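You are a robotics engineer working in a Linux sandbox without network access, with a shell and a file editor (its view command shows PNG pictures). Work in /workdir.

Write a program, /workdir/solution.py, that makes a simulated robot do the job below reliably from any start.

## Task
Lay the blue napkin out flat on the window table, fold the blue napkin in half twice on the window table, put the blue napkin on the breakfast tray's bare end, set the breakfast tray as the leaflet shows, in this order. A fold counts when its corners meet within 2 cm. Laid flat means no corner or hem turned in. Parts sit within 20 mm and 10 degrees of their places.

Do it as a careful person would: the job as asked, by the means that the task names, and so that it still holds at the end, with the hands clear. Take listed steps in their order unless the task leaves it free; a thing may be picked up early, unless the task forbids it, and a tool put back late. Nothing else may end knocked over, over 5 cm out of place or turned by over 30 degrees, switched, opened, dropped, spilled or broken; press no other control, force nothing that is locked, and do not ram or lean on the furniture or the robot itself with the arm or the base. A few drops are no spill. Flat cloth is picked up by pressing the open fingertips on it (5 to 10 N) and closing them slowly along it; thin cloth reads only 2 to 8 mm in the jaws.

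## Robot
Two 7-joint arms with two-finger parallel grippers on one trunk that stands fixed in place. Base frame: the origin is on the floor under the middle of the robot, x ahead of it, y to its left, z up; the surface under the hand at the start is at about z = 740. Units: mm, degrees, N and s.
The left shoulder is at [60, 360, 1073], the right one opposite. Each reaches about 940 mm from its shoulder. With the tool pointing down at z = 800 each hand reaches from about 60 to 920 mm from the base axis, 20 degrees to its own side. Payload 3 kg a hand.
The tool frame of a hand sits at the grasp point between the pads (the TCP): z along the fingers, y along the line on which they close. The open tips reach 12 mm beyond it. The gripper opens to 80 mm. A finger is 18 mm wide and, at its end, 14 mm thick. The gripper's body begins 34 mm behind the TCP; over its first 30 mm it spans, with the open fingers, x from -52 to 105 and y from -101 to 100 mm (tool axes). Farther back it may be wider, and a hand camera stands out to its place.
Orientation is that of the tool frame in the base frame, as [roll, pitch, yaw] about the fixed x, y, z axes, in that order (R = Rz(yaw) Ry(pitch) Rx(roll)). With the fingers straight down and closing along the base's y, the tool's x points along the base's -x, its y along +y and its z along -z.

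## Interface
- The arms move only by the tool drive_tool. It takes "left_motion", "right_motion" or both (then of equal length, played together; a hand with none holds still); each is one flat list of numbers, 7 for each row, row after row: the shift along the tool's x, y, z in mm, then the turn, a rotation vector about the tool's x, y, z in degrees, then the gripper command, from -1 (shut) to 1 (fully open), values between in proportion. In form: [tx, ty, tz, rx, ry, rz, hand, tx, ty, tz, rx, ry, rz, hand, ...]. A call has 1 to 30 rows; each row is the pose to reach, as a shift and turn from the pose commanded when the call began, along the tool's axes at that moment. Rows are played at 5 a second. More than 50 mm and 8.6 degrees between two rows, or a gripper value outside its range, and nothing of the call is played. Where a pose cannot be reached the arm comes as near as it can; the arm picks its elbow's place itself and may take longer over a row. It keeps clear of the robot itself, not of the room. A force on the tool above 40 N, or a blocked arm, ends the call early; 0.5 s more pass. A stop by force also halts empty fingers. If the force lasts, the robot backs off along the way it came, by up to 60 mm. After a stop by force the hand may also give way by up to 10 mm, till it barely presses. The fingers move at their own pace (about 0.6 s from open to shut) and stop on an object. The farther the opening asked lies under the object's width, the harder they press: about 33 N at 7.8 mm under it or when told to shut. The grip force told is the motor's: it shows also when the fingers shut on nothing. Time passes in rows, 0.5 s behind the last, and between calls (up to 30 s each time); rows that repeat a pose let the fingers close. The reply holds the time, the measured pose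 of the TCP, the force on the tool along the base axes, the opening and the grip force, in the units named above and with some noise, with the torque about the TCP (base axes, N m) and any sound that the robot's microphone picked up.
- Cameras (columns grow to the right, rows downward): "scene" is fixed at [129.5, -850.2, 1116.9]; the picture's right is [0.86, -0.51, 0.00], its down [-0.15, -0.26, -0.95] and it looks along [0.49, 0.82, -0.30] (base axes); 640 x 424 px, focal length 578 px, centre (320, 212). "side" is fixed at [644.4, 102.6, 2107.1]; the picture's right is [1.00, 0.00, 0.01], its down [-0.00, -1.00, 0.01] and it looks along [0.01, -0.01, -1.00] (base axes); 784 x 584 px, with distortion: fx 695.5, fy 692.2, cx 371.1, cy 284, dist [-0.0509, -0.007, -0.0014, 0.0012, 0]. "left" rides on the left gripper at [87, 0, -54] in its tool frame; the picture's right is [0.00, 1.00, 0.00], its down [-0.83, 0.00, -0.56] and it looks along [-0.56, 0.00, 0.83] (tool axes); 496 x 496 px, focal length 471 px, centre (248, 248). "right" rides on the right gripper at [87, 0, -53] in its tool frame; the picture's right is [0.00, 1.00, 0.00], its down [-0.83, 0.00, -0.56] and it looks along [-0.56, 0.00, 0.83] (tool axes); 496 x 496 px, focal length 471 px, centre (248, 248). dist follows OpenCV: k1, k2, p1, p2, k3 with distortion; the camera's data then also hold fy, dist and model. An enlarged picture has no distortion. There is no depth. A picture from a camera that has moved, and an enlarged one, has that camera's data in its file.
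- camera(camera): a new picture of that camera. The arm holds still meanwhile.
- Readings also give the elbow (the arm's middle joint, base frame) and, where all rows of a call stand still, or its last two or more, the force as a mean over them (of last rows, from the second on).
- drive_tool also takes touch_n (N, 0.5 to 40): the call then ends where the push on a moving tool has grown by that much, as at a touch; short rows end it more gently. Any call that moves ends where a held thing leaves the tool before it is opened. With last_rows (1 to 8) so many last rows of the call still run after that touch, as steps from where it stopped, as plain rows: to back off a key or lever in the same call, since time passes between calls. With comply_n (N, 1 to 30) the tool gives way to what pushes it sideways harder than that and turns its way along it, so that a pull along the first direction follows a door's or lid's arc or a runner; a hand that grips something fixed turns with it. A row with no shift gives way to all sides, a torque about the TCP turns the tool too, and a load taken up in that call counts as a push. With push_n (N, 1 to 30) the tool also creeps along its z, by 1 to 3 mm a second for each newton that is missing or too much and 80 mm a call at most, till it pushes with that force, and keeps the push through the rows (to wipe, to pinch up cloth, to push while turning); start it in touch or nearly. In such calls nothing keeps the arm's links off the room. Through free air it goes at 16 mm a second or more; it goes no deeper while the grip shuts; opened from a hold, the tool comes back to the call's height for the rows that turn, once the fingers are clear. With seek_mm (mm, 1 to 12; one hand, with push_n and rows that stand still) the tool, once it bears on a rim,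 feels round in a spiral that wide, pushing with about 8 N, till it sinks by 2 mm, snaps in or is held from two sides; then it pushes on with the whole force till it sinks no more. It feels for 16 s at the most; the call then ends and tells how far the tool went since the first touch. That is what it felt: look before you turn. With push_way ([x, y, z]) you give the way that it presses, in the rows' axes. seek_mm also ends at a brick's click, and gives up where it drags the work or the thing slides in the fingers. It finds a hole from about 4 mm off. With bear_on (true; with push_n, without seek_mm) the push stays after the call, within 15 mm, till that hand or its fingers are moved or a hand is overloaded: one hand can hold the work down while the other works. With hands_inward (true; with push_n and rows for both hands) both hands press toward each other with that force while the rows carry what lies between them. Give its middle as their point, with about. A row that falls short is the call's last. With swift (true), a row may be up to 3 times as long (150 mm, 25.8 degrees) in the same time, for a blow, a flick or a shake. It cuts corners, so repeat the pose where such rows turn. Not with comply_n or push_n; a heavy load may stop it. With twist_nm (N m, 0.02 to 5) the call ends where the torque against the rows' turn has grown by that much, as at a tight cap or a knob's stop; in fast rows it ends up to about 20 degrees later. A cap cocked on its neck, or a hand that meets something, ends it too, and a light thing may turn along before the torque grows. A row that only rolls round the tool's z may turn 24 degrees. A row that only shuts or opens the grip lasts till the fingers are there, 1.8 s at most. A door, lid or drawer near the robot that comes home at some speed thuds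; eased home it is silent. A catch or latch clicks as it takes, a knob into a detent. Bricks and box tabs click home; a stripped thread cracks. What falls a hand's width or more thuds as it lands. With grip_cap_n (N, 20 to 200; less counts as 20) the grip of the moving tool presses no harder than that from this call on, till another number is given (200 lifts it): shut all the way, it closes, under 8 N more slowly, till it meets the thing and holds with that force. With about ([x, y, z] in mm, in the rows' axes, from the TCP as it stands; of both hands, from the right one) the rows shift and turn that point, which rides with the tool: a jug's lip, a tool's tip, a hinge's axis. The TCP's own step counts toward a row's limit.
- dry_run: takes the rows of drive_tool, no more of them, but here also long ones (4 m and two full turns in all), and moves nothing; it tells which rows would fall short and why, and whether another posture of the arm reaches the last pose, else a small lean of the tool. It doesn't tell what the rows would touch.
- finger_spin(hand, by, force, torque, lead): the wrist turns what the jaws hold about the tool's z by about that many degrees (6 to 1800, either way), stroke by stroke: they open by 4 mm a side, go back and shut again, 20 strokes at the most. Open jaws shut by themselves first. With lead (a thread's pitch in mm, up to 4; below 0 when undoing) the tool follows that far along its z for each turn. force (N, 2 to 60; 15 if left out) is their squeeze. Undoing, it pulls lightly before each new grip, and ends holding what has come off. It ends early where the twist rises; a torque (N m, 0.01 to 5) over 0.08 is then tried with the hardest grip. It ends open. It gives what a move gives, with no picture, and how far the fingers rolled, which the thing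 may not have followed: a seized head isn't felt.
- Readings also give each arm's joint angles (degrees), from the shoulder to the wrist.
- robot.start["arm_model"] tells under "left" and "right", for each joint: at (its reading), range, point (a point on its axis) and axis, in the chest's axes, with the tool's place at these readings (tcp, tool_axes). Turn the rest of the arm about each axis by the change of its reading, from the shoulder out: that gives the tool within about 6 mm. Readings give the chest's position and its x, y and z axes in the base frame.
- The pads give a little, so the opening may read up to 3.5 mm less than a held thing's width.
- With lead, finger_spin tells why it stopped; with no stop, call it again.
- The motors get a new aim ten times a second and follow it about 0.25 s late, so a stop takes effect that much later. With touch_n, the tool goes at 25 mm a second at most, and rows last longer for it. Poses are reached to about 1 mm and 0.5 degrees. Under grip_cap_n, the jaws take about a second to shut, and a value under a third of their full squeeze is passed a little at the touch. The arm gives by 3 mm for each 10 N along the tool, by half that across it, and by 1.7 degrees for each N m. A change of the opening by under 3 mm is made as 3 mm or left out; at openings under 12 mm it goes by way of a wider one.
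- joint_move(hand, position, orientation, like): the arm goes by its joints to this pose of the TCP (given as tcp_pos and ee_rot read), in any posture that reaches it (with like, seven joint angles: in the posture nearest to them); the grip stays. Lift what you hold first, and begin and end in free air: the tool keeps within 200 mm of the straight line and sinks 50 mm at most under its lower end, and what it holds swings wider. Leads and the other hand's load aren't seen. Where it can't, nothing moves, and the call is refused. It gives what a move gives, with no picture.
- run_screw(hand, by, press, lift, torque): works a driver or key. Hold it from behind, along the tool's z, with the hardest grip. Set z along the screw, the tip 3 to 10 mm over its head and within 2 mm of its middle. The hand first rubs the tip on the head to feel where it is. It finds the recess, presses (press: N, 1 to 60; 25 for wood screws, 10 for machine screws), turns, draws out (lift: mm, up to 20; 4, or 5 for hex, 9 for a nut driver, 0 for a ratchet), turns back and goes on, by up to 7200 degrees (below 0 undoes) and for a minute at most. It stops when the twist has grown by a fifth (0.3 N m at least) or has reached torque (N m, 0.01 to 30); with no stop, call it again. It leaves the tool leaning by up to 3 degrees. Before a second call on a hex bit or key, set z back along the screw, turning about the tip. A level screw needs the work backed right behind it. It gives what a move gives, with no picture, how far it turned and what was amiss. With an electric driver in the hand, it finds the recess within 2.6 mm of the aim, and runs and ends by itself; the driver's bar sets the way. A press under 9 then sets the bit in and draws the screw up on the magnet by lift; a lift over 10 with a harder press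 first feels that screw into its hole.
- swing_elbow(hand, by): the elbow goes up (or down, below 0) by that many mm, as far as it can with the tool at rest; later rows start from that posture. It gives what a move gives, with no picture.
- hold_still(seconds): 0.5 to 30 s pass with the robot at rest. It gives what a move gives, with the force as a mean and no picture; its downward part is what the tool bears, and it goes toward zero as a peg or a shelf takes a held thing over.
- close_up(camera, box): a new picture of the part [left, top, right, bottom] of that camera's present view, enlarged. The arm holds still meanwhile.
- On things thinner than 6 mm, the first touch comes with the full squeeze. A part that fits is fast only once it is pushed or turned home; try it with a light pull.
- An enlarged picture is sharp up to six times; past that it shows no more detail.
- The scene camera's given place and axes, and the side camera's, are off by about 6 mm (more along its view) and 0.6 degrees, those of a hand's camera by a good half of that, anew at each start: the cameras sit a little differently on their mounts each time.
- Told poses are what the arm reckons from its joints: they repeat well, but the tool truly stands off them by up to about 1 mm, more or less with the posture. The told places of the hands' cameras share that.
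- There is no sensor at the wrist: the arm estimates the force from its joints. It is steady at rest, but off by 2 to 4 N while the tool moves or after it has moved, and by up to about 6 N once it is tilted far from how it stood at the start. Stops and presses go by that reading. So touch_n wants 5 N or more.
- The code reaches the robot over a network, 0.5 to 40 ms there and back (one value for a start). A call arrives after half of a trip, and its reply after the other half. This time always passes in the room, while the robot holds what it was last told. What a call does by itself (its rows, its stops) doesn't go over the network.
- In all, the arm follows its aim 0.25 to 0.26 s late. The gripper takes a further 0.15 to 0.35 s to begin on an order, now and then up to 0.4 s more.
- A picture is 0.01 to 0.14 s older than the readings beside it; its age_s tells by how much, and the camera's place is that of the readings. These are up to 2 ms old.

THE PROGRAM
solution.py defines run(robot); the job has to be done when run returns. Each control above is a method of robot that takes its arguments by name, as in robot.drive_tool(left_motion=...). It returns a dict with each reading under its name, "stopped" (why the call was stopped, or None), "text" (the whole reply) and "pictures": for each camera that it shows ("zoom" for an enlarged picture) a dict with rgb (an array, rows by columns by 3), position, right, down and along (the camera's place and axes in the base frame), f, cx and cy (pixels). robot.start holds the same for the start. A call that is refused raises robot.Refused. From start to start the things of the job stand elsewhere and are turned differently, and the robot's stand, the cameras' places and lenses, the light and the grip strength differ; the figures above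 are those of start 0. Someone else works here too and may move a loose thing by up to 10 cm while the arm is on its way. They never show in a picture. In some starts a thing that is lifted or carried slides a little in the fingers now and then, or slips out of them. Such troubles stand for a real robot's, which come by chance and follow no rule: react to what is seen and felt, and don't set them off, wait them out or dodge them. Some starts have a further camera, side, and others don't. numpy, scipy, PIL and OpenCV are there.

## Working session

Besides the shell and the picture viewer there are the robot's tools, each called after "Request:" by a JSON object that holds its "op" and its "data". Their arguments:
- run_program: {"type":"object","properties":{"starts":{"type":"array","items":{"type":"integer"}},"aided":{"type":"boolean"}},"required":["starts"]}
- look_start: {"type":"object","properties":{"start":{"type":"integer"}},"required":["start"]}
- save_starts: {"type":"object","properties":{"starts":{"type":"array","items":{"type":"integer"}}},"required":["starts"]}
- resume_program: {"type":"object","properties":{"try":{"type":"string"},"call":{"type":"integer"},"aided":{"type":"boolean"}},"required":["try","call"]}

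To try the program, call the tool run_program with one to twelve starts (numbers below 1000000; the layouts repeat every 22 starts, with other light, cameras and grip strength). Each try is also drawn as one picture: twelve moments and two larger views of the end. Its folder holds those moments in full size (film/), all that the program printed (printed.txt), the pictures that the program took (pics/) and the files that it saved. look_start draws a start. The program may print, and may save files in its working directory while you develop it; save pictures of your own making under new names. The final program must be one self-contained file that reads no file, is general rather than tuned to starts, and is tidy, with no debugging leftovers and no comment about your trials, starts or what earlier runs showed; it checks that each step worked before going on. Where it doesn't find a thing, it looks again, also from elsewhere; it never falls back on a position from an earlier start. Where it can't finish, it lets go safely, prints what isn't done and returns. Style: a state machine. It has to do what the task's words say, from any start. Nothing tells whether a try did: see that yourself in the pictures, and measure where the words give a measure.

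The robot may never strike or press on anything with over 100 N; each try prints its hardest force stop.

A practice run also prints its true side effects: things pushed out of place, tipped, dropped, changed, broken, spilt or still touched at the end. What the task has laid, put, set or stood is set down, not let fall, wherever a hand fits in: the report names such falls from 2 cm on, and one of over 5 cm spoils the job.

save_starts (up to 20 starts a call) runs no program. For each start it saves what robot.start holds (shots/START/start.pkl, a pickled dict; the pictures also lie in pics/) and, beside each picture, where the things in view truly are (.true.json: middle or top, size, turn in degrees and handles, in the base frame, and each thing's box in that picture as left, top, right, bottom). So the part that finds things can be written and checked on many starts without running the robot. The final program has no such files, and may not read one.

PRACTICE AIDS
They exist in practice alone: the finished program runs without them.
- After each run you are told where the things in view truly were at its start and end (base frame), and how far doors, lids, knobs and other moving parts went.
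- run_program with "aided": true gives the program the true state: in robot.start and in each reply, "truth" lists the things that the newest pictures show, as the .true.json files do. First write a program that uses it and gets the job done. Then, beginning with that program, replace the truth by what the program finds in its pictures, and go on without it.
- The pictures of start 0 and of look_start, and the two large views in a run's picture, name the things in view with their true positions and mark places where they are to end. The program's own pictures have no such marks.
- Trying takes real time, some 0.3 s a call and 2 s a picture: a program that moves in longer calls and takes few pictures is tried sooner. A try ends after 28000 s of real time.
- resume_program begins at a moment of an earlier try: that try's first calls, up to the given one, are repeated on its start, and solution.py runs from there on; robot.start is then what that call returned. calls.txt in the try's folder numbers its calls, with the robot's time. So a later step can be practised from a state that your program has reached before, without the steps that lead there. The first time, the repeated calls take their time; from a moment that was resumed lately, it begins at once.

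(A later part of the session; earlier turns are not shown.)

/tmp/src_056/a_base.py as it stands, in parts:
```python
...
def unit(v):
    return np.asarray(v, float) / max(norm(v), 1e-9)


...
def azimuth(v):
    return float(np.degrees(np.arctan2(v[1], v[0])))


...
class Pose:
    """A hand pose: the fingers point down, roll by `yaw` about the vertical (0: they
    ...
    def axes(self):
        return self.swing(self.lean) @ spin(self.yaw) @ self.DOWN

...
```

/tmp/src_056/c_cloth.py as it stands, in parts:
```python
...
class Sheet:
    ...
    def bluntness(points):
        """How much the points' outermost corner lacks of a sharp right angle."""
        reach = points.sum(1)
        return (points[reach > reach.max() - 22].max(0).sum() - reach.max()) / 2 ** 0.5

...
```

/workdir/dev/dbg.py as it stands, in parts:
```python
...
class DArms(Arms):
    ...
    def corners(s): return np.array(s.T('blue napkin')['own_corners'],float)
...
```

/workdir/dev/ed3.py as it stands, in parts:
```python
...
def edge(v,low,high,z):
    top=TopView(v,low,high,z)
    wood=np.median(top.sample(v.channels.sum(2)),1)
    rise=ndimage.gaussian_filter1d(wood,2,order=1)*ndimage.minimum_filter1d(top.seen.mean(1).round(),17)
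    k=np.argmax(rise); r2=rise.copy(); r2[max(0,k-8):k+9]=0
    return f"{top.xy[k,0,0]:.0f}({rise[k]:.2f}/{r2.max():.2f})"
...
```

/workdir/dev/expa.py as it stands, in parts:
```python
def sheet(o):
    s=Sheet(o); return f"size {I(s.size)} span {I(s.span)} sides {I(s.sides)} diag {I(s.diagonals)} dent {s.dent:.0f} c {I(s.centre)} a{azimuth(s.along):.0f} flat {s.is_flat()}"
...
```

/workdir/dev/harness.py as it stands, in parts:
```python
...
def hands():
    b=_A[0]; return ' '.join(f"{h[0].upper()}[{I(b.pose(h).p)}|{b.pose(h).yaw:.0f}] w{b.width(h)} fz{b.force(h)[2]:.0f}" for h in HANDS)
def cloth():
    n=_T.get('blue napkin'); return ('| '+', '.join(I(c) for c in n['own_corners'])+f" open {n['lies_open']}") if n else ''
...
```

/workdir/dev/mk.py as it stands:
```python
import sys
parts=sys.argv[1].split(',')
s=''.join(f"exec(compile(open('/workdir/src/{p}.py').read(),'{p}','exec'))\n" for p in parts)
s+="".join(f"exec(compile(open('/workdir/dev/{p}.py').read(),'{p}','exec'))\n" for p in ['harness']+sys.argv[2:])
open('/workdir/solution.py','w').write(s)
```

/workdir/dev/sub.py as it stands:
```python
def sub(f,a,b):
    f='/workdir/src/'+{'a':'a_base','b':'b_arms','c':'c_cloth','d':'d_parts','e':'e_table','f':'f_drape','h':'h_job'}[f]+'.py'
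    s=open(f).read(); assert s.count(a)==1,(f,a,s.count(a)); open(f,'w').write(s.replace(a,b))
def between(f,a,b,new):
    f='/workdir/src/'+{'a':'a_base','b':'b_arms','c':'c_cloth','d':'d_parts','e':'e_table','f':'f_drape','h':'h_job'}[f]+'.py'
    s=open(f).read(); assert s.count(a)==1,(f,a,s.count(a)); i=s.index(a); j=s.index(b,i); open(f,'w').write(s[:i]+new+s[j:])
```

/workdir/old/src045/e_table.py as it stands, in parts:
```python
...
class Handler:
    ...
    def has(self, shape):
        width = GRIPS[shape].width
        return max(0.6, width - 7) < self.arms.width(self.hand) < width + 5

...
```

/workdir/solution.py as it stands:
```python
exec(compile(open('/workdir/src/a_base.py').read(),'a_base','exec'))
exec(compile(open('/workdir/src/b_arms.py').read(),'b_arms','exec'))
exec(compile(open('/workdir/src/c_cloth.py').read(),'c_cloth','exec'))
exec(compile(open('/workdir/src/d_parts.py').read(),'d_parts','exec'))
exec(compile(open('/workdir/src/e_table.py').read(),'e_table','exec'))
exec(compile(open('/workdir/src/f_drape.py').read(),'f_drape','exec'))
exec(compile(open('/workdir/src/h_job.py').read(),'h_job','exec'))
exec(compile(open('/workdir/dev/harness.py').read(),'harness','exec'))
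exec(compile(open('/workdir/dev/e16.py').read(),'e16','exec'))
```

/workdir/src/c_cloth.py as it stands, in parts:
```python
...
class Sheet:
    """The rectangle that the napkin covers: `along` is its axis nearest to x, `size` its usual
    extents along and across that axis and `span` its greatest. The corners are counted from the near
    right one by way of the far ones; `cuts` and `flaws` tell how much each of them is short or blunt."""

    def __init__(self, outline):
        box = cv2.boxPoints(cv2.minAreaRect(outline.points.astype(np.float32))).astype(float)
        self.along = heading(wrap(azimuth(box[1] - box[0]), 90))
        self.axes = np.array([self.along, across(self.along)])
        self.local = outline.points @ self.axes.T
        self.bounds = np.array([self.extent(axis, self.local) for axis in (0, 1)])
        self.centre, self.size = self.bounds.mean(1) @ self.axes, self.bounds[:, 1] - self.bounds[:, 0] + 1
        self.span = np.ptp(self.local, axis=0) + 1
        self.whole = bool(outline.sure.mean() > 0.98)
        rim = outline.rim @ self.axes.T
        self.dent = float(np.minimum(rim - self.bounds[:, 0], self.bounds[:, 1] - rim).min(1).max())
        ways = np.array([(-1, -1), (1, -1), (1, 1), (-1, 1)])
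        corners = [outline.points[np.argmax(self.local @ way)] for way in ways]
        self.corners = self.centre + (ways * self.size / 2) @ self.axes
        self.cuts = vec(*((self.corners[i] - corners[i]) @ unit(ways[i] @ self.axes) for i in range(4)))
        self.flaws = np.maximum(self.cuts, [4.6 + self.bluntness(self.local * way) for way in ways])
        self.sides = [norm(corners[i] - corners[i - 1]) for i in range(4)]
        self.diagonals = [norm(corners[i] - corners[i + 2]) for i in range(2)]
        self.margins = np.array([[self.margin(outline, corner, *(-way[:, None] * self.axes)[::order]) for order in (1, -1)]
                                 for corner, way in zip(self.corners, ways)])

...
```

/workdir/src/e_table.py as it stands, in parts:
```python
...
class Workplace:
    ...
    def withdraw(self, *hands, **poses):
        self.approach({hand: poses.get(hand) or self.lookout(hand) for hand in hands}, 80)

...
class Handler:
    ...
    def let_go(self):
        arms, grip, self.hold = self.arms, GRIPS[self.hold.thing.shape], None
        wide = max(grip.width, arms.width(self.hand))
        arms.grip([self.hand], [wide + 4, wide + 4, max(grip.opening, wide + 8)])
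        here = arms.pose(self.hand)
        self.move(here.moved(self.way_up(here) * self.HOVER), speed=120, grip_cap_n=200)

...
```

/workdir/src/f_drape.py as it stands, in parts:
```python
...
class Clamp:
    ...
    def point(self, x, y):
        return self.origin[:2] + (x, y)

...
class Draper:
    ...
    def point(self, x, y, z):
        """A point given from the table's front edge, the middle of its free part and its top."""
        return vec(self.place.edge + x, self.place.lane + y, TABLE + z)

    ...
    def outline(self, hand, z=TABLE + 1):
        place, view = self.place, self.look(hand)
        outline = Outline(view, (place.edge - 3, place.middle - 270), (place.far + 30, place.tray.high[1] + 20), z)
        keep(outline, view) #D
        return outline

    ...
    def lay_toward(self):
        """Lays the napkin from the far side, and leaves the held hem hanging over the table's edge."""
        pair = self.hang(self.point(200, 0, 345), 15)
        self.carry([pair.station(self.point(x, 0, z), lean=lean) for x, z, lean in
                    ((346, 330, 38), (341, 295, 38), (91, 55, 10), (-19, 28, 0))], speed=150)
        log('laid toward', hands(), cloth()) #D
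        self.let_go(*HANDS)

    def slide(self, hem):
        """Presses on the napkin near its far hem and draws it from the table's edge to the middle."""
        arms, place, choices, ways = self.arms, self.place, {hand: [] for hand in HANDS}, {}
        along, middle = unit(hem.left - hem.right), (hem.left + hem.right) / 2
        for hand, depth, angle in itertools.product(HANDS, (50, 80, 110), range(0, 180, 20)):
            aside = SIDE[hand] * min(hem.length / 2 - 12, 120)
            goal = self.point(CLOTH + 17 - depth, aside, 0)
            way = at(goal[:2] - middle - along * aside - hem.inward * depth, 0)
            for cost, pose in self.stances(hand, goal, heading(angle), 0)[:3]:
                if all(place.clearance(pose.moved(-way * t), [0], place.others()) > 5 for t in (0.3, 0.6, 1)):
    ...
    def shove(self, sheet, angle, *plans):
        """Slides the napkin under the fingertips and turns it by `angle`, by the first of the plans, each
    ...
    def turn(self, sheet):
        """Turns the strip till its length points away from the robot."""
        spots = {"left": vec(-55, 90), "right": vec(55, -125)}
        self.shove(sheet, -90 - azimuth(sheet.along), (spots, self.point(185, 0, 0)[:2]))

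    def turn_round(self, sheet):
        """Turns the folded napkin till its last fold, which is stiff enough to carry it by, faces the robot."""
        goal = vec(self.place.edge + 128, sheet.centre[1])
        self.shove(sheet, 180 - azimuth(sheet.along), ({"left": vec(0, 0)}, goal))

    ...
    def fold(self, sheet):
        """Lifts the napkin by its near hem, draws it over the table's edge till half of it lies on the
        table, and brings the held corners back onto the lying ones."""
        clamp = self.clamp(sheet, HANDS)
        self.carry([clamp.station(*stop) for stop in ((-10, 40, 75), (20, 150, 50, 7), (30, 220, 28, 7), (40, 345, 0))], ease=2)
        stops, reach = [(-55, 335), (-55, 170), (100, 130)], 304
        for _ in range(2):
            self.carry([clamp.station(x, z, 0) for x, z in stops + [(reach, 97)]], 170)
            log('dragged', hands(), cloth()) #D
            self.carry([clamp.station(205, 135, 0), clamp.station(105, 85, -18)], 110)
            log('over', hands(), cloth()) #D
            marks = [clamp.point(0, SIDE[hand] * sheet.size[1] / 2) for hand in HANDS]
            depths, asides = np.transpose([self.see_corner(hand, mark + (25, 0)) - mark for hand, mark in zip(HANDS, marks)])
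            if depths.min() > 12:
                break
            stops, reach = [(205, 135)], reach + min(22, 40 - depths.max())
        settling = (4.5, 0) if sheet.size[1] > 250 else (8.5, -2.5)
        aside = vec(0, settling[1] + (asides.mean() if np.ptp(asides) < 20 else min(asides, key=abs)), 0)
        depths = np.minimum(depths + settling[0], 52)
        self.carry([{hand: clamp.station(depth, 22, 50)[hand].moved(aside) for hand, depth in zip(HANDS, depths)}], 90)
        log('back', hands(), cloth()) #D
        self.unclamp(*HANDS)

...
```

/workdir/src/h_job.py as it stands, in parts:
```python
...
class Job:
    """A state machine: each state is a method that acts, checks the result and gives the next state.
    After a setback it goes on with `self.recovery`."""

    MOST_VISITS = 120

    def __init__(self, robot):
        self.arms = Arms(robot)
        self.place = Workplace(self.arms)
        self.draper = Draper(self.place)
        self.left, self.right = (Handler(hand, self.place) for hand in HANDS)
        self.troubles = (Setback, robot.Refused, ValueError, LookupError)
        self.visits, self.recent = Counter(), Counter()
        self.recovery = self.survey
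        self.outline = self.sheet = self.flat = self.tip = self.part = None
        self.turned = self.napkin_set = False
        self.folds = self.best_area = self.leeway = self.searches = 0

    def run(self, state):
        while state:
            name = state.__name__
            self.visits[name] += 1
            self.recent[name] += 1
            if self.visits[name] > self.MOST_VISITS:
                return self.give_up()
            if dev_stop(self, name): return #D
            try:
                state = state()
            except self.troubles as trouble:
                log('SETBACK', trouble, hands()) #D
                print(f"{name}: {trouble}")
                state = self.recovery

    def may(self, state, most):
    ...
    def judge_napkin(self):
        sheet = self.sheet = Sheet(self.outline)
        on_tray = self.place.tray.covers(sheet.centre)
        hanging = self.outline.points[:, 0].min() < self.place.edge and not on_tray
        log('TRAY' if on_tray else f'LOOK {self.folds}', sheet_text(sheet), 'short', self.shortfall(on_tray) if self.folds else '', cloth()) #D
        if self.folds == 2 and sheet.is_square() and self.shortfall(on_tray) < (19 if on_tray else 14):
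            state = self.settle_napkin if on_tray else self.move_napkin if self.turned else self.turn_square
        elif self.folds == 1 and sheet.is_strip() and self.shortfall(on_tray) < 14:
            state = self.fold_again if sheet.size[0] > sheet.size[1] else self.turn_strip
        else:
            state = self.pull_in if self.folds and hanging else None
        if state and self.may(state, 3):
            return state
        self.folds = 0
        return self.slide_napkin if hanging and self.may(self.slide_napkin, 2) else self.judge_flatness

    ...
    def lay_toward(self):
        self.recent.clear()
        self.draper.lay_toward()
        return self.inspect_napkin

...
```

```bash
cd /workdir; python - <<'E'
exec(open('/workdir/dev/sub.py').read())
# flatness
sub('c','''        self.cuts = vec(*((self.corners[i] - corners[i]) @ unit(ways[i] @ self.axes) for i in range(4)))
        self.flaws = np.maximum(self.cuts, [4.6 + self.bluntness(self.local * way) for way in ways])''',
'''        self.lacks = (self.corners - corners) @ self.axes.T * ways
        self.cuts = self.lacks.sum(1) / 2 ** 0.5
        self.flaws = np.maximum(self.cuts - 2.5, [3.5 + self.bluntness(self.local * way) for way in ways])''')
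sub('c','''    right one by way of the far ones; `cuts` and `flaws` tell how much each of them is short or blunt."""''',
'''    right one by way of the far ones. The cloth is short of them by `lacks` along the axes and by `cuts`
    along the diagonals; `flaws` is large where it is short or blunt."""''')
# fold
sub('f','''        settling = (4.5, 0) if sheet.size[1] > 250 else (8.5, -2.5)
''','''        settling = (6.5 - 1.1 * np.clip(sheet.lacks[[3, 0], 0], -4, 14), 0) if sheet.size[1] > 250 else (8.5, -2.5)
''')
# turn
between('f','''        spots = {"left": vec(-55, 90), "right": vec(55, -125)}''','''    def turn_round''','''        spots = [{"left": vec(*left), "right": vec(*right)} for left, right in
                 (((-55, 90), (55, -125)), ((-55, 75), (60, -135)), ((-60, 70), (60, -110)))] + [{"left": vec(0, 0)}]
        goals = [self.point(185, 0, 0)[:2], self.point(175, 25, 0)[:2]]
        self.shove(sheet, -90 - azimuth(sheet.along), *itertools.product(spots, goals))

''')
# lay toward
sub('f','''        """Lays the napkin from the far side, and leaves the held hem hanging over the table's edge."""''',
'''        """Lays the napkin from the far side, and leaves the held hem hanging over the table's edge. The left
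        hand lets go only if enough lies on the table to keep the rest from sliding off; tells whether it has."""''')
sub('f','''        log('laid toward', hands(), cloth()) #D
        self.let_go(*HANDS)
''','''        log('laid toward', hands(), cloth()) #D
        self.let_go("right")
        self.place.withdraw("right", right=Pose(self.point(15, -150, 360), 15))
        try:
            safe = len(self.outline("right").points) > 0.4 * CLOTH ** 2
            log('lying', round(len(self.outline("right").points) / CLOTH ** 2, 2), cloth()) #D
        except Setback:
            safe = False
        if safe:
            self.let_go("left")
        return safe
''')
sub('h','''        self.draper.lay_toward()
        return self.inspect_napkin''','''        return self.inspect_napkin if self.draper.lay_toward() else self.draw_out''')
sub('h','''        self.folds = 0
        return self.slide_napkin''','''        if self.folds:
            self.folds, self.best_area = 0, len(self.outline.points)
        return self.slide_napkin''')
# giving up
sub('h','''    MOST_VISITS = 120
''','''    MOST_VISITS, MOST_SETBACKS = 120, 15
''')
sub('h','self.visits, self.recent = Counter(), Counter()','self.visits, self.recent, self.setbacks = Counter(), Counter(), Counter()')
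sub('h','if self.visits[name] > self.MOST_VISITS:','if self.visits[name] > self.MOST_VISITS or self.setbacks[name] > self.MOST_SETBACKS:')
sub('h','''                state = state()
''','''                state = state()
                self.setbacks[name] = 0
''')
sub('h','''                state = self.recovery
''','''                self.setbacks[name] += 1
                state = self.recovery
''')
E
sed -n 265,454p src/e_table.py
```

```text
        if not (arms.reachable(hand, pose) and arms.reachable(hand, pose.raised(self.HOVER))):
            return np.inf
        obstacles = [other for other in self.place.others(thing.shape) if norm((other.place - thing.place)[:2]) > 18]
        tips = pose.carry(block((-9, 9), (-opening / 2 - 14, opening / 2 + 14), (12,)))
        room = min(self.place.clearance(pose, [opening], obstacles), thing.gap(pose.carry(HAND_BODY)) + 8,
                   tips[:, 2].min() - thing.points()[:, 2].min() + 8)
        roll = SIDE[hand] * (arms.bearing(hand, pose.p) - pose.yaw)
        if room < 1 or abs(roll - 45) > 157 - 0.8 * norm(pose.lean):
            return np.inf
        return max(0, 14 - room) ** 2 / 14 + 0.1 * norm(pose.lean) + 0.01 * abs(roll - 20)

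    def grasps(self, thing):
        grip, bearing = GRIPS[thing.shape], self.arms.bearing(self.hand, thing.place)
        step, most = (180, 90) if thing.is_lying() else (15, 28 + norm(thing.tilt))
        yaws = azimuth(thing.tilt) + np.arange(-540, 541, step)
        slants = np.arange(6.5, most, 6.5)
        height = grip.height + (8 if thing.shape is EGG and self.place.stacked(EGG) else 0)
        for yaw, slant, side in itertools.product(yaws[np.abs(yaws - bearing + 45 * SIDE[self.hand]) < 150],
                                                  (0, *slants, *-slants), (-1, 1) if grip.radius else (0,)):
            radial = heading(yaw + 90) * side
            local = Pose(at(radial * grip.radius, height - thing.shape.level), yaw, heading(yaw) * slant - radial * grip.wall)
            pose = Pose.from_axes(thing.place + thing.axes @ local.p, thing.axes @ local.axes, yaw)
            if norm(pose.lean) < 60:
                yield pose

    def setting(self, hold, goal, yaw_changes=range(-210, 211, 30)):
        """The cost of the best pose in which to set the held thing down like `goal`, and that pose."""
        poses = [(hold.pose_for(goal, change), change) for change in yaw_changes]
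        return min(((self.awkwardness(pose, goal) + 0.01 * abs(change), pose) for pose, change in poses), key=lambda choice: choice[0])

    def plan(self, thing, goals, limit=WORST, near=None):
        """The first of the goals that the thing can be taken to, with the grasp that serves best for
        both ends of the way; or None."""
        def cost(pose):
            doubt = sum(norm(pose.axes - failed.axes) < 0.5 and norm(pose.p - failed.p) < 30 for failed in self.failures)
            return self.awkwardness(pose, thing) + 5 * doubt + (2.5 * norm(pose.axes - near.axes) if near else 0)

        choices = sorted(((cost(pose), pose) for pose in self.grasps(thing)), key=lambda choice: choice[0])
        for goal in goals:
            best, least = None, limit
            for first, pose in choices:
                if first < least:
                    total = first + self.setting(Hold(pose, thing), goal)[0]
                    if total < least:
                        best, least = pose, total
            if best:
                log('plan', self.hand, I([*best.p, best.yaw, *best.lean]), round(least, 1), 'to', I(goal.state)) #D
                return goal, best
        return None

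    def see(self, view, thing, **limits):
        """The thing in a close picture, at its expected place or moved. How far away a lying
        thing is, and which way it points, takes the earlier pictures as well."""
        shape = thing.shape
        fits = [shape.fit(view, thing.state, play=5, **limits)]
        if fits[0].score < 0.55:
            floor = np.clip(thing.points()[:, 2].min(), TABLE + 6, None)
            fits += shape.search(view, thing.place[:2] - 110, thing.place[:2] + 110, floor, **limits)
        best = max(filter(self.place.credible, fits), key=lambda fit: fit.score, default=None)
        log('see', show(best)) #D
        if best is None or best.score < 0.38:
            self.place.doubt(shape)
            raise Setback(f"the {shape.name} is not where it was")
        if best.is_lying() and thing.is_lying() and thing.views and norm(best.place - thing.place) < 30:
            joint = shape.fit(view, best.state, play=3, sink=16, earlier=thing.views[:2] + thing.views[2:][-1:])
            best = joint if joint.score > 0.38 else best
            log('joint', show(joint)) #D
        self.place.things[shape] = best
        return best

    @staticmethod
    def way_up(pose):
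        """The steepest direction in which the fingers can leave without moving sideways."""
        return unit(vec(0, 0, 1) - pose.axes[2, 1] * pose.axes[:, 1])

    def aim(self, thing, goals, plan):
        """Hovers over the grasp and looks, till what it sees agrees with the plan."""
        for _ in range(4):
            aimed = plan[1]
            self.place.approach({self.hand: aimed.moved(self.way_up(aimed) * self.HOVER)}, 80)
            thing = self.see(self.arms.look(self.hand), thing, sink=10)
            plan = self.plan(thing, goals(thing), self.WORST + 5, aimed)
            if plan is None:
                raise Setback(f"there is no room to grasp the {thing.shape.name}")
            if norm(aimed.p - plan[1].p) < 14 and norm(aimed.axes - plan[1].axes) < 0.35:
                return thing, *plan
        raise Setback(f"the {thing.shape.name} is not seen the same way twice")

    def pick(self, thing, grasp):
        arms, hand, shape, grip = self.arms, self.hand, thing.shape, GRIPS[thing.shape]
        self.failures.append(grasp)
        self.move(grasp.moved(self.way_up(grasp) * 42), opening={hand: grip.opening}, dwell=1, grip_cap_n=grip.force)
        self.move(grasp, ease=0, touch_n=9)
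        short = norm(arms.pose(hand).p - grasp.p)
        if short > (17 if thing.is_lying() else 6):
            self.move(arms.pose(hand).moved(self.way_up(grasp) * self.HOVER))
            raise Setback(f"the fingers met something at the {shape.name}")
        log('short', round(short)) if short > 3 else 0 #D
        arms.grip([hand], [grip.width + 6, 0, 0])
        log('grasped', shape.name, arms.width(hand), show(thing)) #D
        del self.place.things[shape]
        lateral = arms.pose(hand).axes[:, 1]
        shift = 0 if grip.radius else lateral * ((arms.pose(hand).p - thing.at_height(grip.height)) @ lateral)
        self.hold = Hold(arms.pose(hand), Thing(shape, (*(thing.place + shift), *thing.tilt)))
        self.check("was missed")
        self.failures.pop()

    def check(self, mishap="has slipped out"):
        shape = self.hold.thing.shape
        if not max(0.6, GRIPS[shape].width - 7) < self.arms.width(self.hand) < GRIPS[shape].width + 3.5:
            self.let_go()
            raise Setback(f"the {shape.name} {mishap}")

    def let_go(self):
        arms, grip, self.hold = self.arms, GRIPS[self.hold.thing.shape], None
        wide = max(grip.width, arms.width(self.hand))
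        arms.grip([self.hand], [wide + 4, wide + 4, max(grip.opening, wide + 8)])
        here = arms.pose(self.hand)
        self.move(here.moved(self.way_up(here) * self.HOVER), speed=120, grip_cap_n=200)

    def steer(self, *route, **options):
        """Moves the held thing and makes sure that it has come along."""
        stop = self.move(*route, **options)
        if stop and "left the tool" in stop:
            self.let_go()
            raise Setback("the part has slipped out")
        self.check()
        log('steer short', I(self.arms.pose(self.hand).p - route[-1].p), I(self.arms.now[self.hand + '_joint angles'])) if norm(self.arms.pose(self.hand).p - route[-1].p) > 4 else 0 #D
        if stop or norm(self.arms.pose(self.hand).p - route[-1].p) > 15:
            raise Setback(stop or "the hand has not got through")

    def carry(self, end, rise):
        """Brings the thing to `rise` mm over where it is to be set down, as low as the things between allow."""
        hold, start = self.hold, self.arms.pose(self.hand)
        for level in TABLE + np.arange(36, 150, 10):
            lifted, over = (pose.raised(max(least, level - hold.thing_at(pose).points()[:, 2].min()))
                            for pose, least in ((start, 16), (end, rise)))
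            way = [lifted.toward(over, t) for t in np.linspace(0.08, 0.92, 20)]
            if min(self.place.clearance(pose, [self.arms.width(self.hand)], self.place.others(), hold.thing_at(pose)) for pose in way) > 10:
                break
        log('carry level', level) #D
        self.steer(lifted, over, speed=130, ease=2)

    def see_seat(self, shape):
        """Looks past the held egg or lid at what it is to sit on, unless the hand hides that."""
        view, support = self.arms.look(self.hand), self.place.things[PARTNER[shape]]
        view.hide(self.hold.thing_at(self.arms.pose(self.hand)).points())
        log('seat visible', round(lookup(view.free, view.pixels(support.points()[None])).mean(), 2)) #D
        if lookup(view.free, view.pixels(support.points()[None])).mean() > 0.6:
            self.see(view, support.shape.standing(support.place, Tray.FLOOR), sink=1.5, tilting=0)
        if not self.place.is_set(support.shape):
            raise Setback(f"the {support.shape.name} has left its mat")

    def put(self, goal):
        """Sets the held thing down by touch; a seat is looked at first, and again if the thing stops high."""
        arms, hand, shape = self.arms, self.hand, goal.shape
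        seated = shape in SEAT_HEIGHTS and self.place.tray.covers(goal.place)
        end = self.setting(self.hold, goal)[1]
        self.carry(end, 46 if seated else 20)
        for attempt in range(3 if seated else 1):
            if seated:
                self.steer(end.raised(46), speed=100)
                self.see_seat(shape)
                end = end.moved(self.place.goal(shape).place - self.hold.thing_at(end).place)
            self.steer(*([end.raised(26)] if seated else []), end.raised(12), speed=80)
            self.move(end.raised(-2.5), speed=10, ease=0, touch_n=6)
            log('down', shape.name, round(arms.pose(hand).p[2] - end.p[2], 1)) #D
            if arms.pose(hand).p[2] - end.p[2] < (3.5 if shape is LID else 9):
                break
        self.place.things[shape] = Thing(shape, (*self.hold.thing_at(end).place, *goal.tilt))
        self.let_go()
        log('put', show(self.place.things[shape])) #D

    def put_aside(self):
        """Frees the hand of whatever it still holds."""
        if self.hold:
            self.check()
            rests = self.place.rests(self.hold.thing)
            self.put(min(rests, key=lambda goal: self.setting(self.hold, goal)[0]))

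    def transfer(self, shape, goals, limit=WORST):
        """Takes the part to the first that it can of `goals(thing)`; tells whether there was any."""
        thing = self.place.things[shape]
        plan = self.plan(thing, goals(thing), limit)
        if plan:
            self.place.withdraw(OTHER[self.hand])
            thing, goal, grasp = self.aim(thing, goals, plan)
            self.pick(thing, grasp)
            self.put(goal)
        return bool(plan)
```

```bash
cd /workdir; echo "def dev_stop(job,name): return name=='fold_again' or job.arms.now['clock']>330" > dev/e18.py; python dev/mk.py a_base,b_arms,c_cloth,d_parts,e_table,f_drape,h_job e18
```

```text
(no output)
```

Request:
{"op": "run_program", "data": {"starts": [240,301,302], "aided": true}}

```text
start 240: the program ran to its end; ended at 257 s after 140 calls; force stops 0; side effects: none; picture: runs/057_start240/film.png
truly, at the start (base frame, mm): blue napkin middle [765.0, -26.0, 758.0], its own corners [[758.0, 8.0, 741.0], [855.0, 34.0, 743.0], [709.0, -93.0, 741.0], [655.0, -81.0, 754.0]], 21% lying open; window table top [925.0, -50.0, 740.0], turned -90.0 degrees; breakfast tray's bare end top [673.0, 275.0, 747.0], turned -90.0 degrees; coffee bowl middle [765.0, -325.0, 782.0], turned -90.0 degrees; egg cup middle [790.0, -515.0, 761.0], turned -173.0 degrees; butter pot middle [575.0, -247.0, 760.0], turned -71.0 degrees; boiled egg middle [715.0, -420.0, 780.0], turned -90.0 degrees; butter pot lid middle [632.0, -405.0, 767.0], turned -90.0 degrees; breakfast tray middle [745.0, 275.0, 750.0], turned -90.0 degrees
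truly, at the end (base frame, mm): blue napkin middle [699.0, -6.0, 741.0], its own corners [[535.0, 72.0, 743.0], [863.0, 76.0, 741.0], [860.0, 80.0, 741.0], [528.0, 67.0, 741.0]], 51% lying open; window table top [925.0, -50.0, 740.0], turned -90.0 degrees; breakfast tray's bare end top [673.0, 275.0, 747.0], turned -90.0 degrees; coffee bowl middle [765.0, -325.0, 782.0], turned -90.0 degrees; egg cup middle [790.0, -515.0, 761.0], turned -173.0 degrees; butter pot middle [575.0, -247.0, 760.0], turned -71.0 degrees; boiled egg middle [715.0, -420.0, 780.0], turned -90.0 degrees; butter pot lid middle [632.0, -405.0, 767.0], turned -90.0 degrees; crockery board middle [710.0, -360.0, 751.0], turned -90.0 degrees

start 301: the program ran to its end; ended at 332 s after 171 calls; force stops 0; side effects: napkin is still touched; picture: runs/057_start301/film.png
truly, at the start (base frame, mm): blue napkin middle [788.0, 131.0, 760.0], its own corners [[804.0, 164.0, 741.0], [862.0, 207.0, 746.0], [741.0, 88.0, 757.0], [693.0, 63.0, 757.0]], 20% lying open; window table top [925.0, 150.0, 740.0], turned -90.0 degrees; breakfast tray's bare end top [673.0, 475.0, 747.0], turned -90.0 degrees; coffee bowl middle [765.0, -125.0, 782.0], turned -90.0 degrees; egg cup middle [872.0, -201.0, 761.0], turned 88.0 degrees; butter pot middle [742.0, -315.0, 760.0], turned -137.0 degrees; boiled egg middle [715.0, -220.0, 780.0], turned -90.0 degrees; butter pot lid middle [626.0, -173.0, 767.0], turned -179.0 degrees
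truly, at the end (base frame, mm): blue napkin middle [787.0, 278.0, 774.0], its own corners [[702.0, 182.0, 753.0], [747.0, 178.0, 741.0], [689.0, 232.0, 741.0], [852.0, 352.0, 851.0]], 30% lying open; window table top [925.0, 150.0, 740.0], turned -90.0 degrees; breakfast tray's bare end top [673.0, 475.0, 747.0], turned -90.0 degrees; coffee bowl middle [765.0, -125.0, 782.0], turned -90.0 degrees; egg cup middle [872.0, -201.0, 761.0], turned 88.0 degrees; butter pot middle [742.0, -315.0, 760.0], turned -137.0 degrees; boiled egg middle [715.0, -220.0, 780.0], turned -90.0 degrees; butter pot lid middle [626.0, -173.0, 767.0], turned -179.0 degrees; breakfast tray middle [745.0, 475.0, 750.0], turned -90.0 degrees; breakfast leaflet middle [1079.0, 128.0, 873.0], turned -86.0 degrees; coffee mill case middle [1214.0, 532.0, 816.0], turned -92.0 degrees
take_neighbour: no place on the napkin's rim can be pinched
take_neighbour: no place on the napkin's rim can be pinched
take_neighbour: no place on the napkin's rim can be pinched

start 302: the program ran to its end; ended at 348 s after 183 calls; force stops 0; side effects: none; picture: runs/057_start302/film.png
truly, at the start (base frame, mm): blue napkin middle [752.0, 150.0, 760.0], its own corners [[763.0, 183.0, 741.0], [830.0, 225.0, 742.0], [713.0, 99.0, 755.0], [647.0, 91.0, 752.0]], 21% lying open; window table top [925.0, 150.0, 740.0], turned -90.0 degrees; breakfast tray's bare end top [673.0, 475.0, 747.0], turned -90.0 degrees; coffee bowl middle [771.0, -129.0, 782.0], turned -90.0 degrees; egg cup middle [597.0, -281.0, 767.0], turned 108.0 degrees; butter pot middle [590.0, -30.0, 760.0], turned 33.0 degrees; boiled egg middle [720.0, -224.0, 780.0], turned -90.0 degrees; butter pot lid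 middle [629.0, -188.0, 767.0], turned -145.0 degrees; crockery board middle [715.0, -164.0, 751.0], turned -90.0 degrees; breakfast tray middle [745.0, 475.0, 750.0], turned -90.0 degrees
truly, at the end (base frame, mm): blue napkin middle [604.0, 192.0, 729.0], its own corners [[694.0, 318.0, 741.0], [489.0, 326.0, 637.0], [510.0, 23.0, 683.0], [782.0, 59.0, 741.0]], 72% lying open; window table top [925.0, 150.0, 740.0], turned -90.0 degrees; breakfast tray's bare end top [673.0, 475.0, 747.0], turned -90.0 degrees; coffee bowl middle [771.0, -129.0, 782.0], turned -90.0 degrees; egg cup middle [597.0, -281.0, 767.0], turned 108.0 degrees; butter pot middle [590.0, -30.0, 760.0], turned 33.0 degrees; boiled egg middle [720.0, -224.0, 780.0], turned -90.0 degrees; butter pot lid middle [629.0, -188.0, 767.0], turned -145.0 degrees; breakfast tray middle [745.0, 475.0, 750.0], turned -90.0 degrees; crockery board middle [715.0, -164.0, 751.0], turned -90.0 degrees
take_neighbour: no place on the napkin's rim can be pinched
take_neighbour: no place on the napkin's rim can be pinched
```

```bash
cd /workdir; for s in 240 301 302; do echo == $s; grep -v -E "NOTE|crockery|felt|edge " runs/057_start$s/log.txt | cut -c1-215 | head -42; done
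```

```text
== 240
#17 22s LOOK 0 size 121 166 span 160 220 sides 147 94 209 127 diag 220 193 cuts -1 6 0 5 dent 11 c 767 -47 a-40 flat False gaps 57 100 112 137 194 231 short  | 758 8 741, 855 34 743, 709 -93 741, 655 -81 754 open 0.
#17 22s hems [] stalls 0
#22 30s pinched 48.0 L[718 -48 774|-55] w3.0 fz0 R[470 -368 1120|0] w80.0 fz-1 | 764 13 741, 862 34 743, 710 -98 741, 698 -60 751 open 0.19
#34 53s LOOK 0 size 227 177 span 245 198 sides 196 237 96 211 diag 274 250 cuts -2 30 19 10 dent 33 c 789 54 a24 flat False gaps 97 111 179 192 198 203 short  | 665 117 741, 722 -78 743, 774 106 758, 850 47 749 open
#34 53s hems [] stalls 0
#39 61s pinched 48.0 L[743 -20 775|-18] w2.0 fz1 R[470 -368 1120|-0] w80.0 fz0 | 665 117 741, 738 -29 747, 774 105 757, 850 47 748 open 0.28
#48 80s pinched 48.0 L[853 179 876|-40] w2.0 fz0 R[686 -64 773|86] w2.0 fz-2 | 668 55 743, 847 163 853, 693 75 741, 577 -68 744 open 0.46
#48 80s side 164 745 -68
#50 88s opened L[821 116 816|-6] w2.0 fz1 R[821 -189 815|120] w2.0 fz0 | 568 6 741, 823 105 790, 729 -99 741, 771 -257 744 open 0.63
#54 95s neighbours [('584 28', 287)]
#59 103s pinched 48.0 L[826 136 850|-5] w2.0 fz2 R[641 15 775|78] w1.6 fz-0 | 637 22 759, 826 114 831, 747 -68 741, 768 -239 745 open 0.63
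#66 113s taut 271 [ 0.6 -0.4 -0.1 -0.5  2.   7.3] L[724 100 1085|51] w2.0 fz2 R[725 -172 1085|135] w1.6 fz-2 | 721 -172 1070, 739 88 1074, 724 120 800, 753 -202 809 open 0.14
#67 118s laid toward L[506 100 768|51] w2.0 fz1 R[506 -173 768|135] w1.6 fz0 | 500 -173 755, 517 88 751, 766 143 741, 793 -183 745 open 0.89
#72 126s lying 0.69 | 506 -174 677, 517 93 747, 767 144 741, 782 -184 745 open 0.84
#76 131s LOOK 0 size 257 322 span 268 328 sides 320 260 324 243 diag 408 409 cuts -1 0 5 2 dent 12 c 650 -24 a1 flat False gaps 271 279 304 328 412 426 short  | 519 -179 678, 500 124 662, 767 144 741, 782 -184 745 o
#76 131s slide ['717 98 755 -30 7 -4', '731 -142 755 70 1 4']
#80 140s slid L[817 84 755|-30] w0.0 fz8 R[817 -155 754|70] w0.0 fz10 | 538 -192 743, 534 129 741, 868 126 741, 867 -197 745 open 0.99
#83 144s LOOK 0 size 330 325 span 344 333 sides 318 326 321 326 diag 450 462 cuts 9 7 5 8 dent 6 c 702 -35 a0 flat True gaps 321 324 329 333 458 467 short  | 538 -192 743, 534 129 741, 867 126 741, 867 -198 745 open
#83 144s shove ['591 75 755 -90 0 0', '591 -145 755 60 0 0']
#87 152s shoved L[554 73 754|-90] w0.0 fz6 R[554 -146 754|60] w0.0 fz6 | 505 -192 729, 504 128 723, 831 126 741, 829 -200 745 open 0.97
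#95 170s clamped L[508 111 742|-90] w1.6 fz2 R[508 -183 742|90] w1.6 fz4 | 502 -192 742, 497 124 743, 829 126 741, 828 -199 745 open 0.97
#97 178s dragged L[829 111 836|-90] w1.6 fz0 R[830 -184 837|90] w1.6 fz-0 | 830 -192 841, 828 125 845, 549 128 741, 554 -205 741 open 0.83
#98 181s over L[629 113 825|-90] w1.6 fz-0 R[629 -183 826|90] w1.6 fz-1 | 630 -191 830, 632 126 834, 548 128 741, 554 -205 741 open 0.52
#99 181s corner left 549 126 tip 551 125 expected 550 126
#100 181s corner right 554 -202 tip 556 -202 expected 550 -199
#101 186s back L[554 108 763|-90] w1.6 fz2 R[556 -186 762|90] w1.6 fz1 | 553 -194 764, 547 121 769, 546 128 741, 553 -205 741 open 0.49
#108 200s LOOK 1 size 163 331 span 170 343 sides 323 164 341 164 diag 368 373 cuts 3 -4 -2 1 dent 6 c 621 -33 a3 flat False gaps 5 8 324 328 332 335 short 0 | 542 -199 743, 526 125 741, 529 129 741, 546 -206 741 ope
#133 242s creased L[491 266 1100|-0] w80.0 fz0 R[562 -184 796|93] w0.0 fz-1 | 545 -200 743, 529 124 741, 531 127 741, 550 -206 741 open 0.51
#133 242s shove ['562 55 755 33 4 -7', '682 -155 755 123 3 2']
#137 253s shoved L[791 44 755|-60] w0.0 fz6 R[577 -66 754|30] w0.0 fz8 | 535 71 743, 862 76 741, 860 81 741, 528 67 741 open 0.51
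#140 257s LOOK 1 size 333 162 span 341 167 sides 158 331 158 328 diag 360 371 cuts 3 2 6 0 dent 4 c 703 -10 a1 flat False gaps 5 9 325 328 332 335 short 3 | 535 72 743, 863 76 741, 860 80 741, 528 67 741 open 0.51
== 301
#17 22s LOOK 0 size 134 153 span 178 190 sides 149 123 150 116 diag 208 173 cuts -9 23 4 11 dent 16 c 801 127 a-5 flat False gaps 54 72 100 151 170 222 short  | 804 164 741, 862 207 746, 741 88 757, 693 63 757 open 
#17 22s hems [] stalls 0
#22 30s pinched 48.0 L[757 100 776|-50] w3.7 fz-0 R[470 -166 1120|-0] w79.9 fz-1 | 816 170 741, 878 216 745, 759 99 762, 736 88 748 open 0.18
#33 53s LOOK 0 size 229 138 span 254 168 sides 137 193 85 251 diag 227 264 cuts 27 7 26 -4 dent 33 c 804 275 a25 flat False gaps 48 72 107 116 179 196 short  | 661 294 741, 749 219 740, 851 248 756, 820 212 752 open
#33 53s hems [] stalls 0
#38 62s pinched 48.0 L[724 272 775|-109] w2.0 fz-1 R[470 -166 1121|0] w79.9 fz1 | 711 276 746, 749 218 741, 851 246 754, 821 212 752 open 0.24
#47 82s pinched 48.0 L[852 376 876|-40] w2.0 fz-0 R[594 203 775|-10] w2.0 fz1 | 846 364 849, 686 206 762, 573 131 745, 665 271 742 open 0.28
#47 82s side 116 603 260
#49 90s opened L[822 320 815|16] w2.0 fz0 R[820 1 814|46] w2.0 fz-2 | 818 311 789, 629 216 741, 827 -50 741, 672 117 742 open 0.41
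#53 95s neighbours [('647 246', 231)]
#53 95s SETBACK no place on the napkin's rim can be pinched L[826 342 850|16] w2.0 fz-1 R[540 132 1100|-0] w79.9 fz1
#60 107s LOOK 0 size 176 232 span 251 329 sides 327 76 311 236 diag 354 336 cuts -39 -6 -18 -13 dent 30 c 791 178 a24 flat False gaps 109 206 221 225 283 331 short  | 865 247 745, 644 247 741, 821 -33 741, 685 146 7
#60 107s hems [] stalls 0
#65 116s pinched 48.0 L[743 174 776|-59] w2.7 fz0 R[470 -165 1121|-0] w79.9 fz0 | 866 248 745, 660 229 741, 815 -29 741, 729 168 748 open 0.42
#76 137s LOOK 0 size 221 81 span 268 124 sides 68 209 79 262 diag 257 233 cuts -4 9 -17 10 dent 20 c 839 307 a-13 flat False gaps 49 65 74 98 100 111 short  | 744 247 768, 816 314 766, 808 273 741, 849 223 741 open 
#76 137s hems [] stalls 0
#81 145s pinched 48.0 L[741 313 774|13] w2.4 fz0 R[470 -166 1120|0] w79.9 fz0 | 748 259 756, 799 302 780, 806 274 741, 848 210 741 open 0.2
#92 172s LOOK 0 size 222 100 span 294 128 sides 113 293 25 236 diag 283 254 cuts -10 -13 10 14 dent 14 c 815 261 a29 flat False gaps 12 82 89 113 184 190 short  | 863 272 751, 856 271 741, 712 157 746, 777 249 743 o
#92 172s hems [] stalls 0
#97 181s pinched 48.0 L[759 202 775|-46] w2.0 fz0 R[470 -166 1120|-0] w79.9 fz-0 | 863 271 751, 856 272 741, 750 192 755, 776 250 741 open 0.19
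#106 200s pinched 48.0 L[851 376 875|-40] w2.0 fz-0 R[596 194 774|-5] w2.4 fz0 | 562 135 749, 675 245 741, 845 358 865, 677 201 764 open 0.31
#106 200s side 116 600 253
#108 208s opened L[821 324 815|14] w2.0 fz1 R[820 2 814|50] w2.4 fz1 | 830 -65 776, 735 78 743, 828 309 802, 856 69 792 open 0.26
#112 214s neighbours []
#112 214s SETBACK no place on the napkin's rim can be pinched L[826 342 850|15] w2.0 fz-0 R[540 132 1100|-0] w79.9 fz-1
#119 226s LOOK 0 size 96 288 span 139 356 sides 234 151 343 76 diag 278 330 cuts 20 -21 -8 10 dent 19 c 826 148 a-2 flat False gaps 127 134 148 164 191 280 short  | 850 -45 741, 737 109 742, 842 234 756, 863 102 757
#119 226s hems [] stalls 0
#124 235s pinched 48.0 L[798 86 774|-76] w2.4 fz0 R[470 -166 1119|-0] w79.9 fz0 | 842 -45 741, 765 112 759, 849 241 752, 875 105 750 open 0.25
#135 256s LOOK 0 size 239 92 span 323 133 sides 45 309 48 290 diag 311 294 cuts -31 -9 -5 27 dent 29 c 772 297 a-8 flat False gaps 44 68 110 189 241 282 short  | 845 300 744, 796 253 741, 607 262 743, 883 319 755 op
#135 256s hems [] stalls 0
#140 266s pinched 48.0 L[669 275 775|-80] w2.0 fz-1 R[470 -166 1120|0] w79.9 fz-0 | 845 300 744, 795 253 741, 651 265 758, 883 319 755 open 0.22
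#149 285s pinched 48.0 L[849 377 874|-40] w2.0 fz-1 R[619 204 775|85] w2.0 fz-2 | 562 192 751, 682 215 755, 842 355 867, 676 279 741 open 0.27
#149 285s side 108 677 198
#151 293s opened L[821 310 814|13] w2.4 fz-1 R[821 14 815|138] w2.0 fz-2 | 835 -29 748, 853 68 762, 826 293 798, 657 129 741 open 0.4
#155 301s neighbours [('665 168', 254)]
#155 301s SETBACK no place on the napkin's rim can be pinched L[826 330 850|13] w2.0 fz-0 R[540 131 1099|-0] w79.9 fz-2
#162 312s LOOK 0 size 146 266 span 218 329 sides 273 104 259 132 diag 285 296 cuts 26 0 1 13 dent 25 c 800 168 a0 flat False gaps 116 148 182 226 239 239 short  | 814 -19 749, 880 113 745, 833 219 752, 660 164 741 o
#162 312s hems [] stalls 0
#167 321s pinched 48.0 L[724 182 775|-76] w2.0 fz1 R[469 -166 1119|0] w79.9 fz0 | 814 -19 750, 880 113 745, 832 219 752, 715 178 744 open 0.38
== 302
#17 21s LOOK 0 size 143 149 span 187 179 sides 175 133 122 115 diag 208 174 cuts 0 20 -2 15 dent 20 c 767 142 a9 flat False gaps 67 79 99 148 172 227 short  | 763 183 741, 830 225 742, 713 99 755, 647 91 752 open 0.
#17 21s hems [] stalls 0
#22 30s pinched 48.0 L[716 130 775|-54] w2.7 fz-2 R[469 -167 1121|0] w80.0 fz-1 | 769 187 741, 840 228 742, 709 104 741, 684 118 752 open 0.18
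#33 51s LOOK 0 size 196 138 span 223 205 sides 200 193 98 204 diag 255 229 cuts -20 14 3 -6 dent 17 c 828 276 a29 flat False gaps 82 98 114 154 174 205 short  | 705 312 741, 800 131 751, 819 304 745, 831 223 741 ope
#33 51s hems [] stalls 0
#38 60s pinched 48.0 L[804 197 773|8] w8.6 fz-0 R[470 -165 1119|-0] w80.0 fz-1 | 705 312 741, 795 171 741, 819 304 746, 830 220 742 open 0.24
#47 82s pinched 44 L[851 388 873|-40] w8.6 fz-0 R[647 141 774|149] w2.1 fz-1 | 662 342 741, 820 365 861, 701 268 741, 582 123 741 open 0.32
#47 82s side 103 678 191
#49 90s opened L[820 338 815|-1] w8.6 fz-2 R[819 12 814|189] w2.1 fz-1 | 680 138 741, 810 303 801, 736 112 741, 798 -12 747 open 0.3
#53 99s neighbours [('693 165', 260)]
#53 99s SETBACK no place on the napkin's rim can be pinched L[826 358 850|-0] w8.2 fz-0 R[540 144 1101|0] w80.0 fz-0
#60 110s LOOK 0 size 114 248 span 195 346 sides 337 68 274 102 diag 324 303 cuts -20 -9 1 2 dent 33 c 817 194 a-8 flat False gaps 60 131 160 162 201 266 short  | 685 164 741, 821 248 753, 742 144 741, 778 -14 741 op
#60 110s hems [] stalls 0
#65 120s pinched 44 L[860 314 774|-134] w1.5 fz-2 R[470 -165 1121|-0] w80.0 fz-1 | 686 166 741, 824 239 755, 743 145 741, 777 -12 741 open 0.34
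#75 143s pinched 44 L[850 389 875|-40] w1.5 fz-2 R[636 197 773|165] w1.7 fz-1 | 644 195 752, 870 373 795, 774 348 750, 664 110 741 open 0.32
#75 143s side 146 645 257
#77 152s opened L[821 324 815|8] w1.5 fz-2 R[820 26 814|213] w1.7 fz-2 | 826 24 792, 823 322 741, 648 406 748, 539 104 741 open 0.82
#82 162s neighbours [('565 125', 358), ('667 386', 198)]
#82 162s SETBACK no place on the napkin's rim can be pinched L[826 343 850|8] w1.5 fz-1 R[540 145 1101|0] w79.6 fz-1
#89 174s LOOK 0 size 275 286 span 326 331 sides 331 322 267 228 diag 395 408 cuts -3 -14 6 3 dent 21 c 745 221 a-19 flat False gaps 200 259 327 331 356 410 short  | 877 43 741, 867 298 786, 712 418 748, 560 124 741 
#89 174s hems [(231, -21), (208, 178)] stalls 0
#94 184s pinched 48.0 L[703 309 774|-112] w1.9 fz-2 R[629 134 774|88] w2.1 fz-0 | 879 42 741, 873 301 785, 709 411 748, 613 123 741 open 0.66
#99 191s taut 208 [-0.1  0.1  2.3  7.4] L[725 279 1085|-89] w1.9 fz-1 R[724 69 1086|111] w2.1 fz-0 | 742 48 804, 763 327 786, 689 286 997, 723 56 1048 open 0.12
#100 196s laid toward L[507 281 768|-89] w1.9 fz-1 R[507 69 768|111] w2.1 fz0 | 779 52 741, 782 277 741, 557 308 741, 511 59 729 open 0.69
#105 203s lying 0.58 | 773 49 741, 781 277 741, 557 308 741, 514 85 671 open 0.68
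#109 210s LOOK 0 size 252 268 span 260 304 sides 283 249 253 238 diag 351 372 cuts 3 1 13 -3 dent 19 c 648 193 a-1 flat False gaps 228 228 252 263 338 340 short  | 772 49 741, 781 277 741, 555 308 742, 521 70 667 op
#109 210s slide ['721 299 755 -50 0 0', '659 69 755 30 10 6']
#113 218s slid L[817 291 754|-50] w0.0 fz10 R[758 59 754|30] w0.0 fz6 | 865 43 741, 868 261 757, 615 311 741, 539 51 741 open 0.79
#116 222s LOOK 0 size 322 274 span 332 297 sides 279 322 266 266 diag 411 388 cuts 2 2 9 31 dent 25 c 707 188 a-2 flat False gaps 221 264 271 327 367 398 short  | 866 43 741, 875 264 741, 615 311 741, 539 51 741 ope
#116 222s hems [(267, 180), (226, -4)] stalls 84170
#121 233s pinched 48.0 L[619 263 775|-94] w2.1 fz-2 R[603 78 773|104] w2.1 fz-1 | 868 43 741, 876 266 741, 635 312 741, 590 61 741 open 0.7
#126 240s taut 204 [ 0.4 -0.1  2.   8.2] L[724 278 1085|-90] w2.1 fz-2 R[723 71 1086|109] w2.1 fz1 | 736 56 798, 773 327 781, 719 300 1008, 726 62 1046 open 0.1
#127 245s laid toward L[506 279 768|-89] w2.1 fz-1 R[507 70 768|108] w2.1 fz1 | 782 57 741, 795 285 764, 538 267 748, 513 63 728 open 0.69
#132 252s lying 0.6 | 778 56 741, 795 286 765, 530 268 743, 520 90 680 open 0.68
#136 258s LOOK 0 size 259 265 span 283 292 sides 263 256 259 260 diag 365 369 cuts 3 1 3 0 dent 13 c 651 197 a-1 flat False gaps 205 231 261 266 327 352 short  | 778 56 741, 795 285 764, 530 269 741, 527 76 673 open
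#136 258s slide ['738 279 755 -50 0 0', '668 75 755 30 14 8']
#141 271s slid L[818 278 754|-50] w0.0 fz11 R[757 72 755|30] w0.0 fz6 | 858 55 741, 856 281 769, 582 287 742, 534 62 741 open 0.78
#144 275s LOOK 0 size 317 269 span 331 294 sides 270 320 257 282 diag 410 389 cuts 1 2 4 25 dent 25 c 700 197 a-3 flat False gaps 219 230 287 325 361 396 short  | 859 55 741, 868 273 762, 582 287 742, 534 62 741 ope
#144 275s hems [(219, -2), (219, -179)] stalls 88032
#149 284s pinched 48.0 L[814 294 774|-98] w3.6 fz-2 R[472 -164 1121|0] w80.0 fz-0 | 871 78 741, 818 271 766, 582 287 742, 538 62 741 open 0.73
#158 303s pinched 48.0 L[851 390 876|-40] w3.6 fz-1 R[709 133 774|23] w2.7 fz0 | 763 340 753, 867 390 873, 723 221 741, 720 84 741 open 0.35
#158 303s side 108 685 187
```

```bash
cd /workdir; python - <<'E'
import glob,re
tot=0;res={}
for run in '050 051 052 053 054 056 057'.split():
  for f in sorted(glob.glob(f'runs/{run}_start*/log.txt')):
    L=[l for l in open(f) if 'NOTE' not in l]
    mid=[l for l in L if 'survey edge' in l]
    mid=int(round(int(mid[0].split()[6])/50)*50) if mid else None
    for i,l in enumerate(L):
        if ' neighbours ' in l and ' opened ' in L[i-1]:
            op=float(L[i-1].split()[-1]); ds=[int(x) for x in re.findall(r"', (\d+)\)",l)]
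            if 'SETBACK' in L[i+1]: k='unreach' if any(abs(d-285)<60 for d in ds) else 'none'
            else:
                lt=[x for x in L[i:i+9] if 'laid toward' in x]
                k='laid>=.8' if lt and float(lt[0].split()[-1])>=0.8 else 'laid<.8' if lt else 'other'
            res.setdefault(mid,{}).setdefault(k,[]).append(op)
for m in sorted(res,key=str): print(m,{k:(len(v),round(sum(v)/len(v),2)) for k,v in res[m].items()})
E
```

```text
-50 {'laid<.8': (6, 0.48), 'other': (1, 0.55), 'laid>=.8': (7, 0.62), 'none': (1, 0.28)}
100 {'laid<.8': (4, 0.51), 'laid>=.8': (11, 0.55), 'none': (2, 0.29)}
150 {'laid>=.8': (18, 0.54), 'laid<.8': (6, 0.43), 'unreach': (11, 0.42), 'none': (4, 0.4)}
50 {'laid>=.8': (24, 0.55), 'laid<.8': (12, 0.49), 'none': (8, 0.4), 'other': (2, 0.63)}
```

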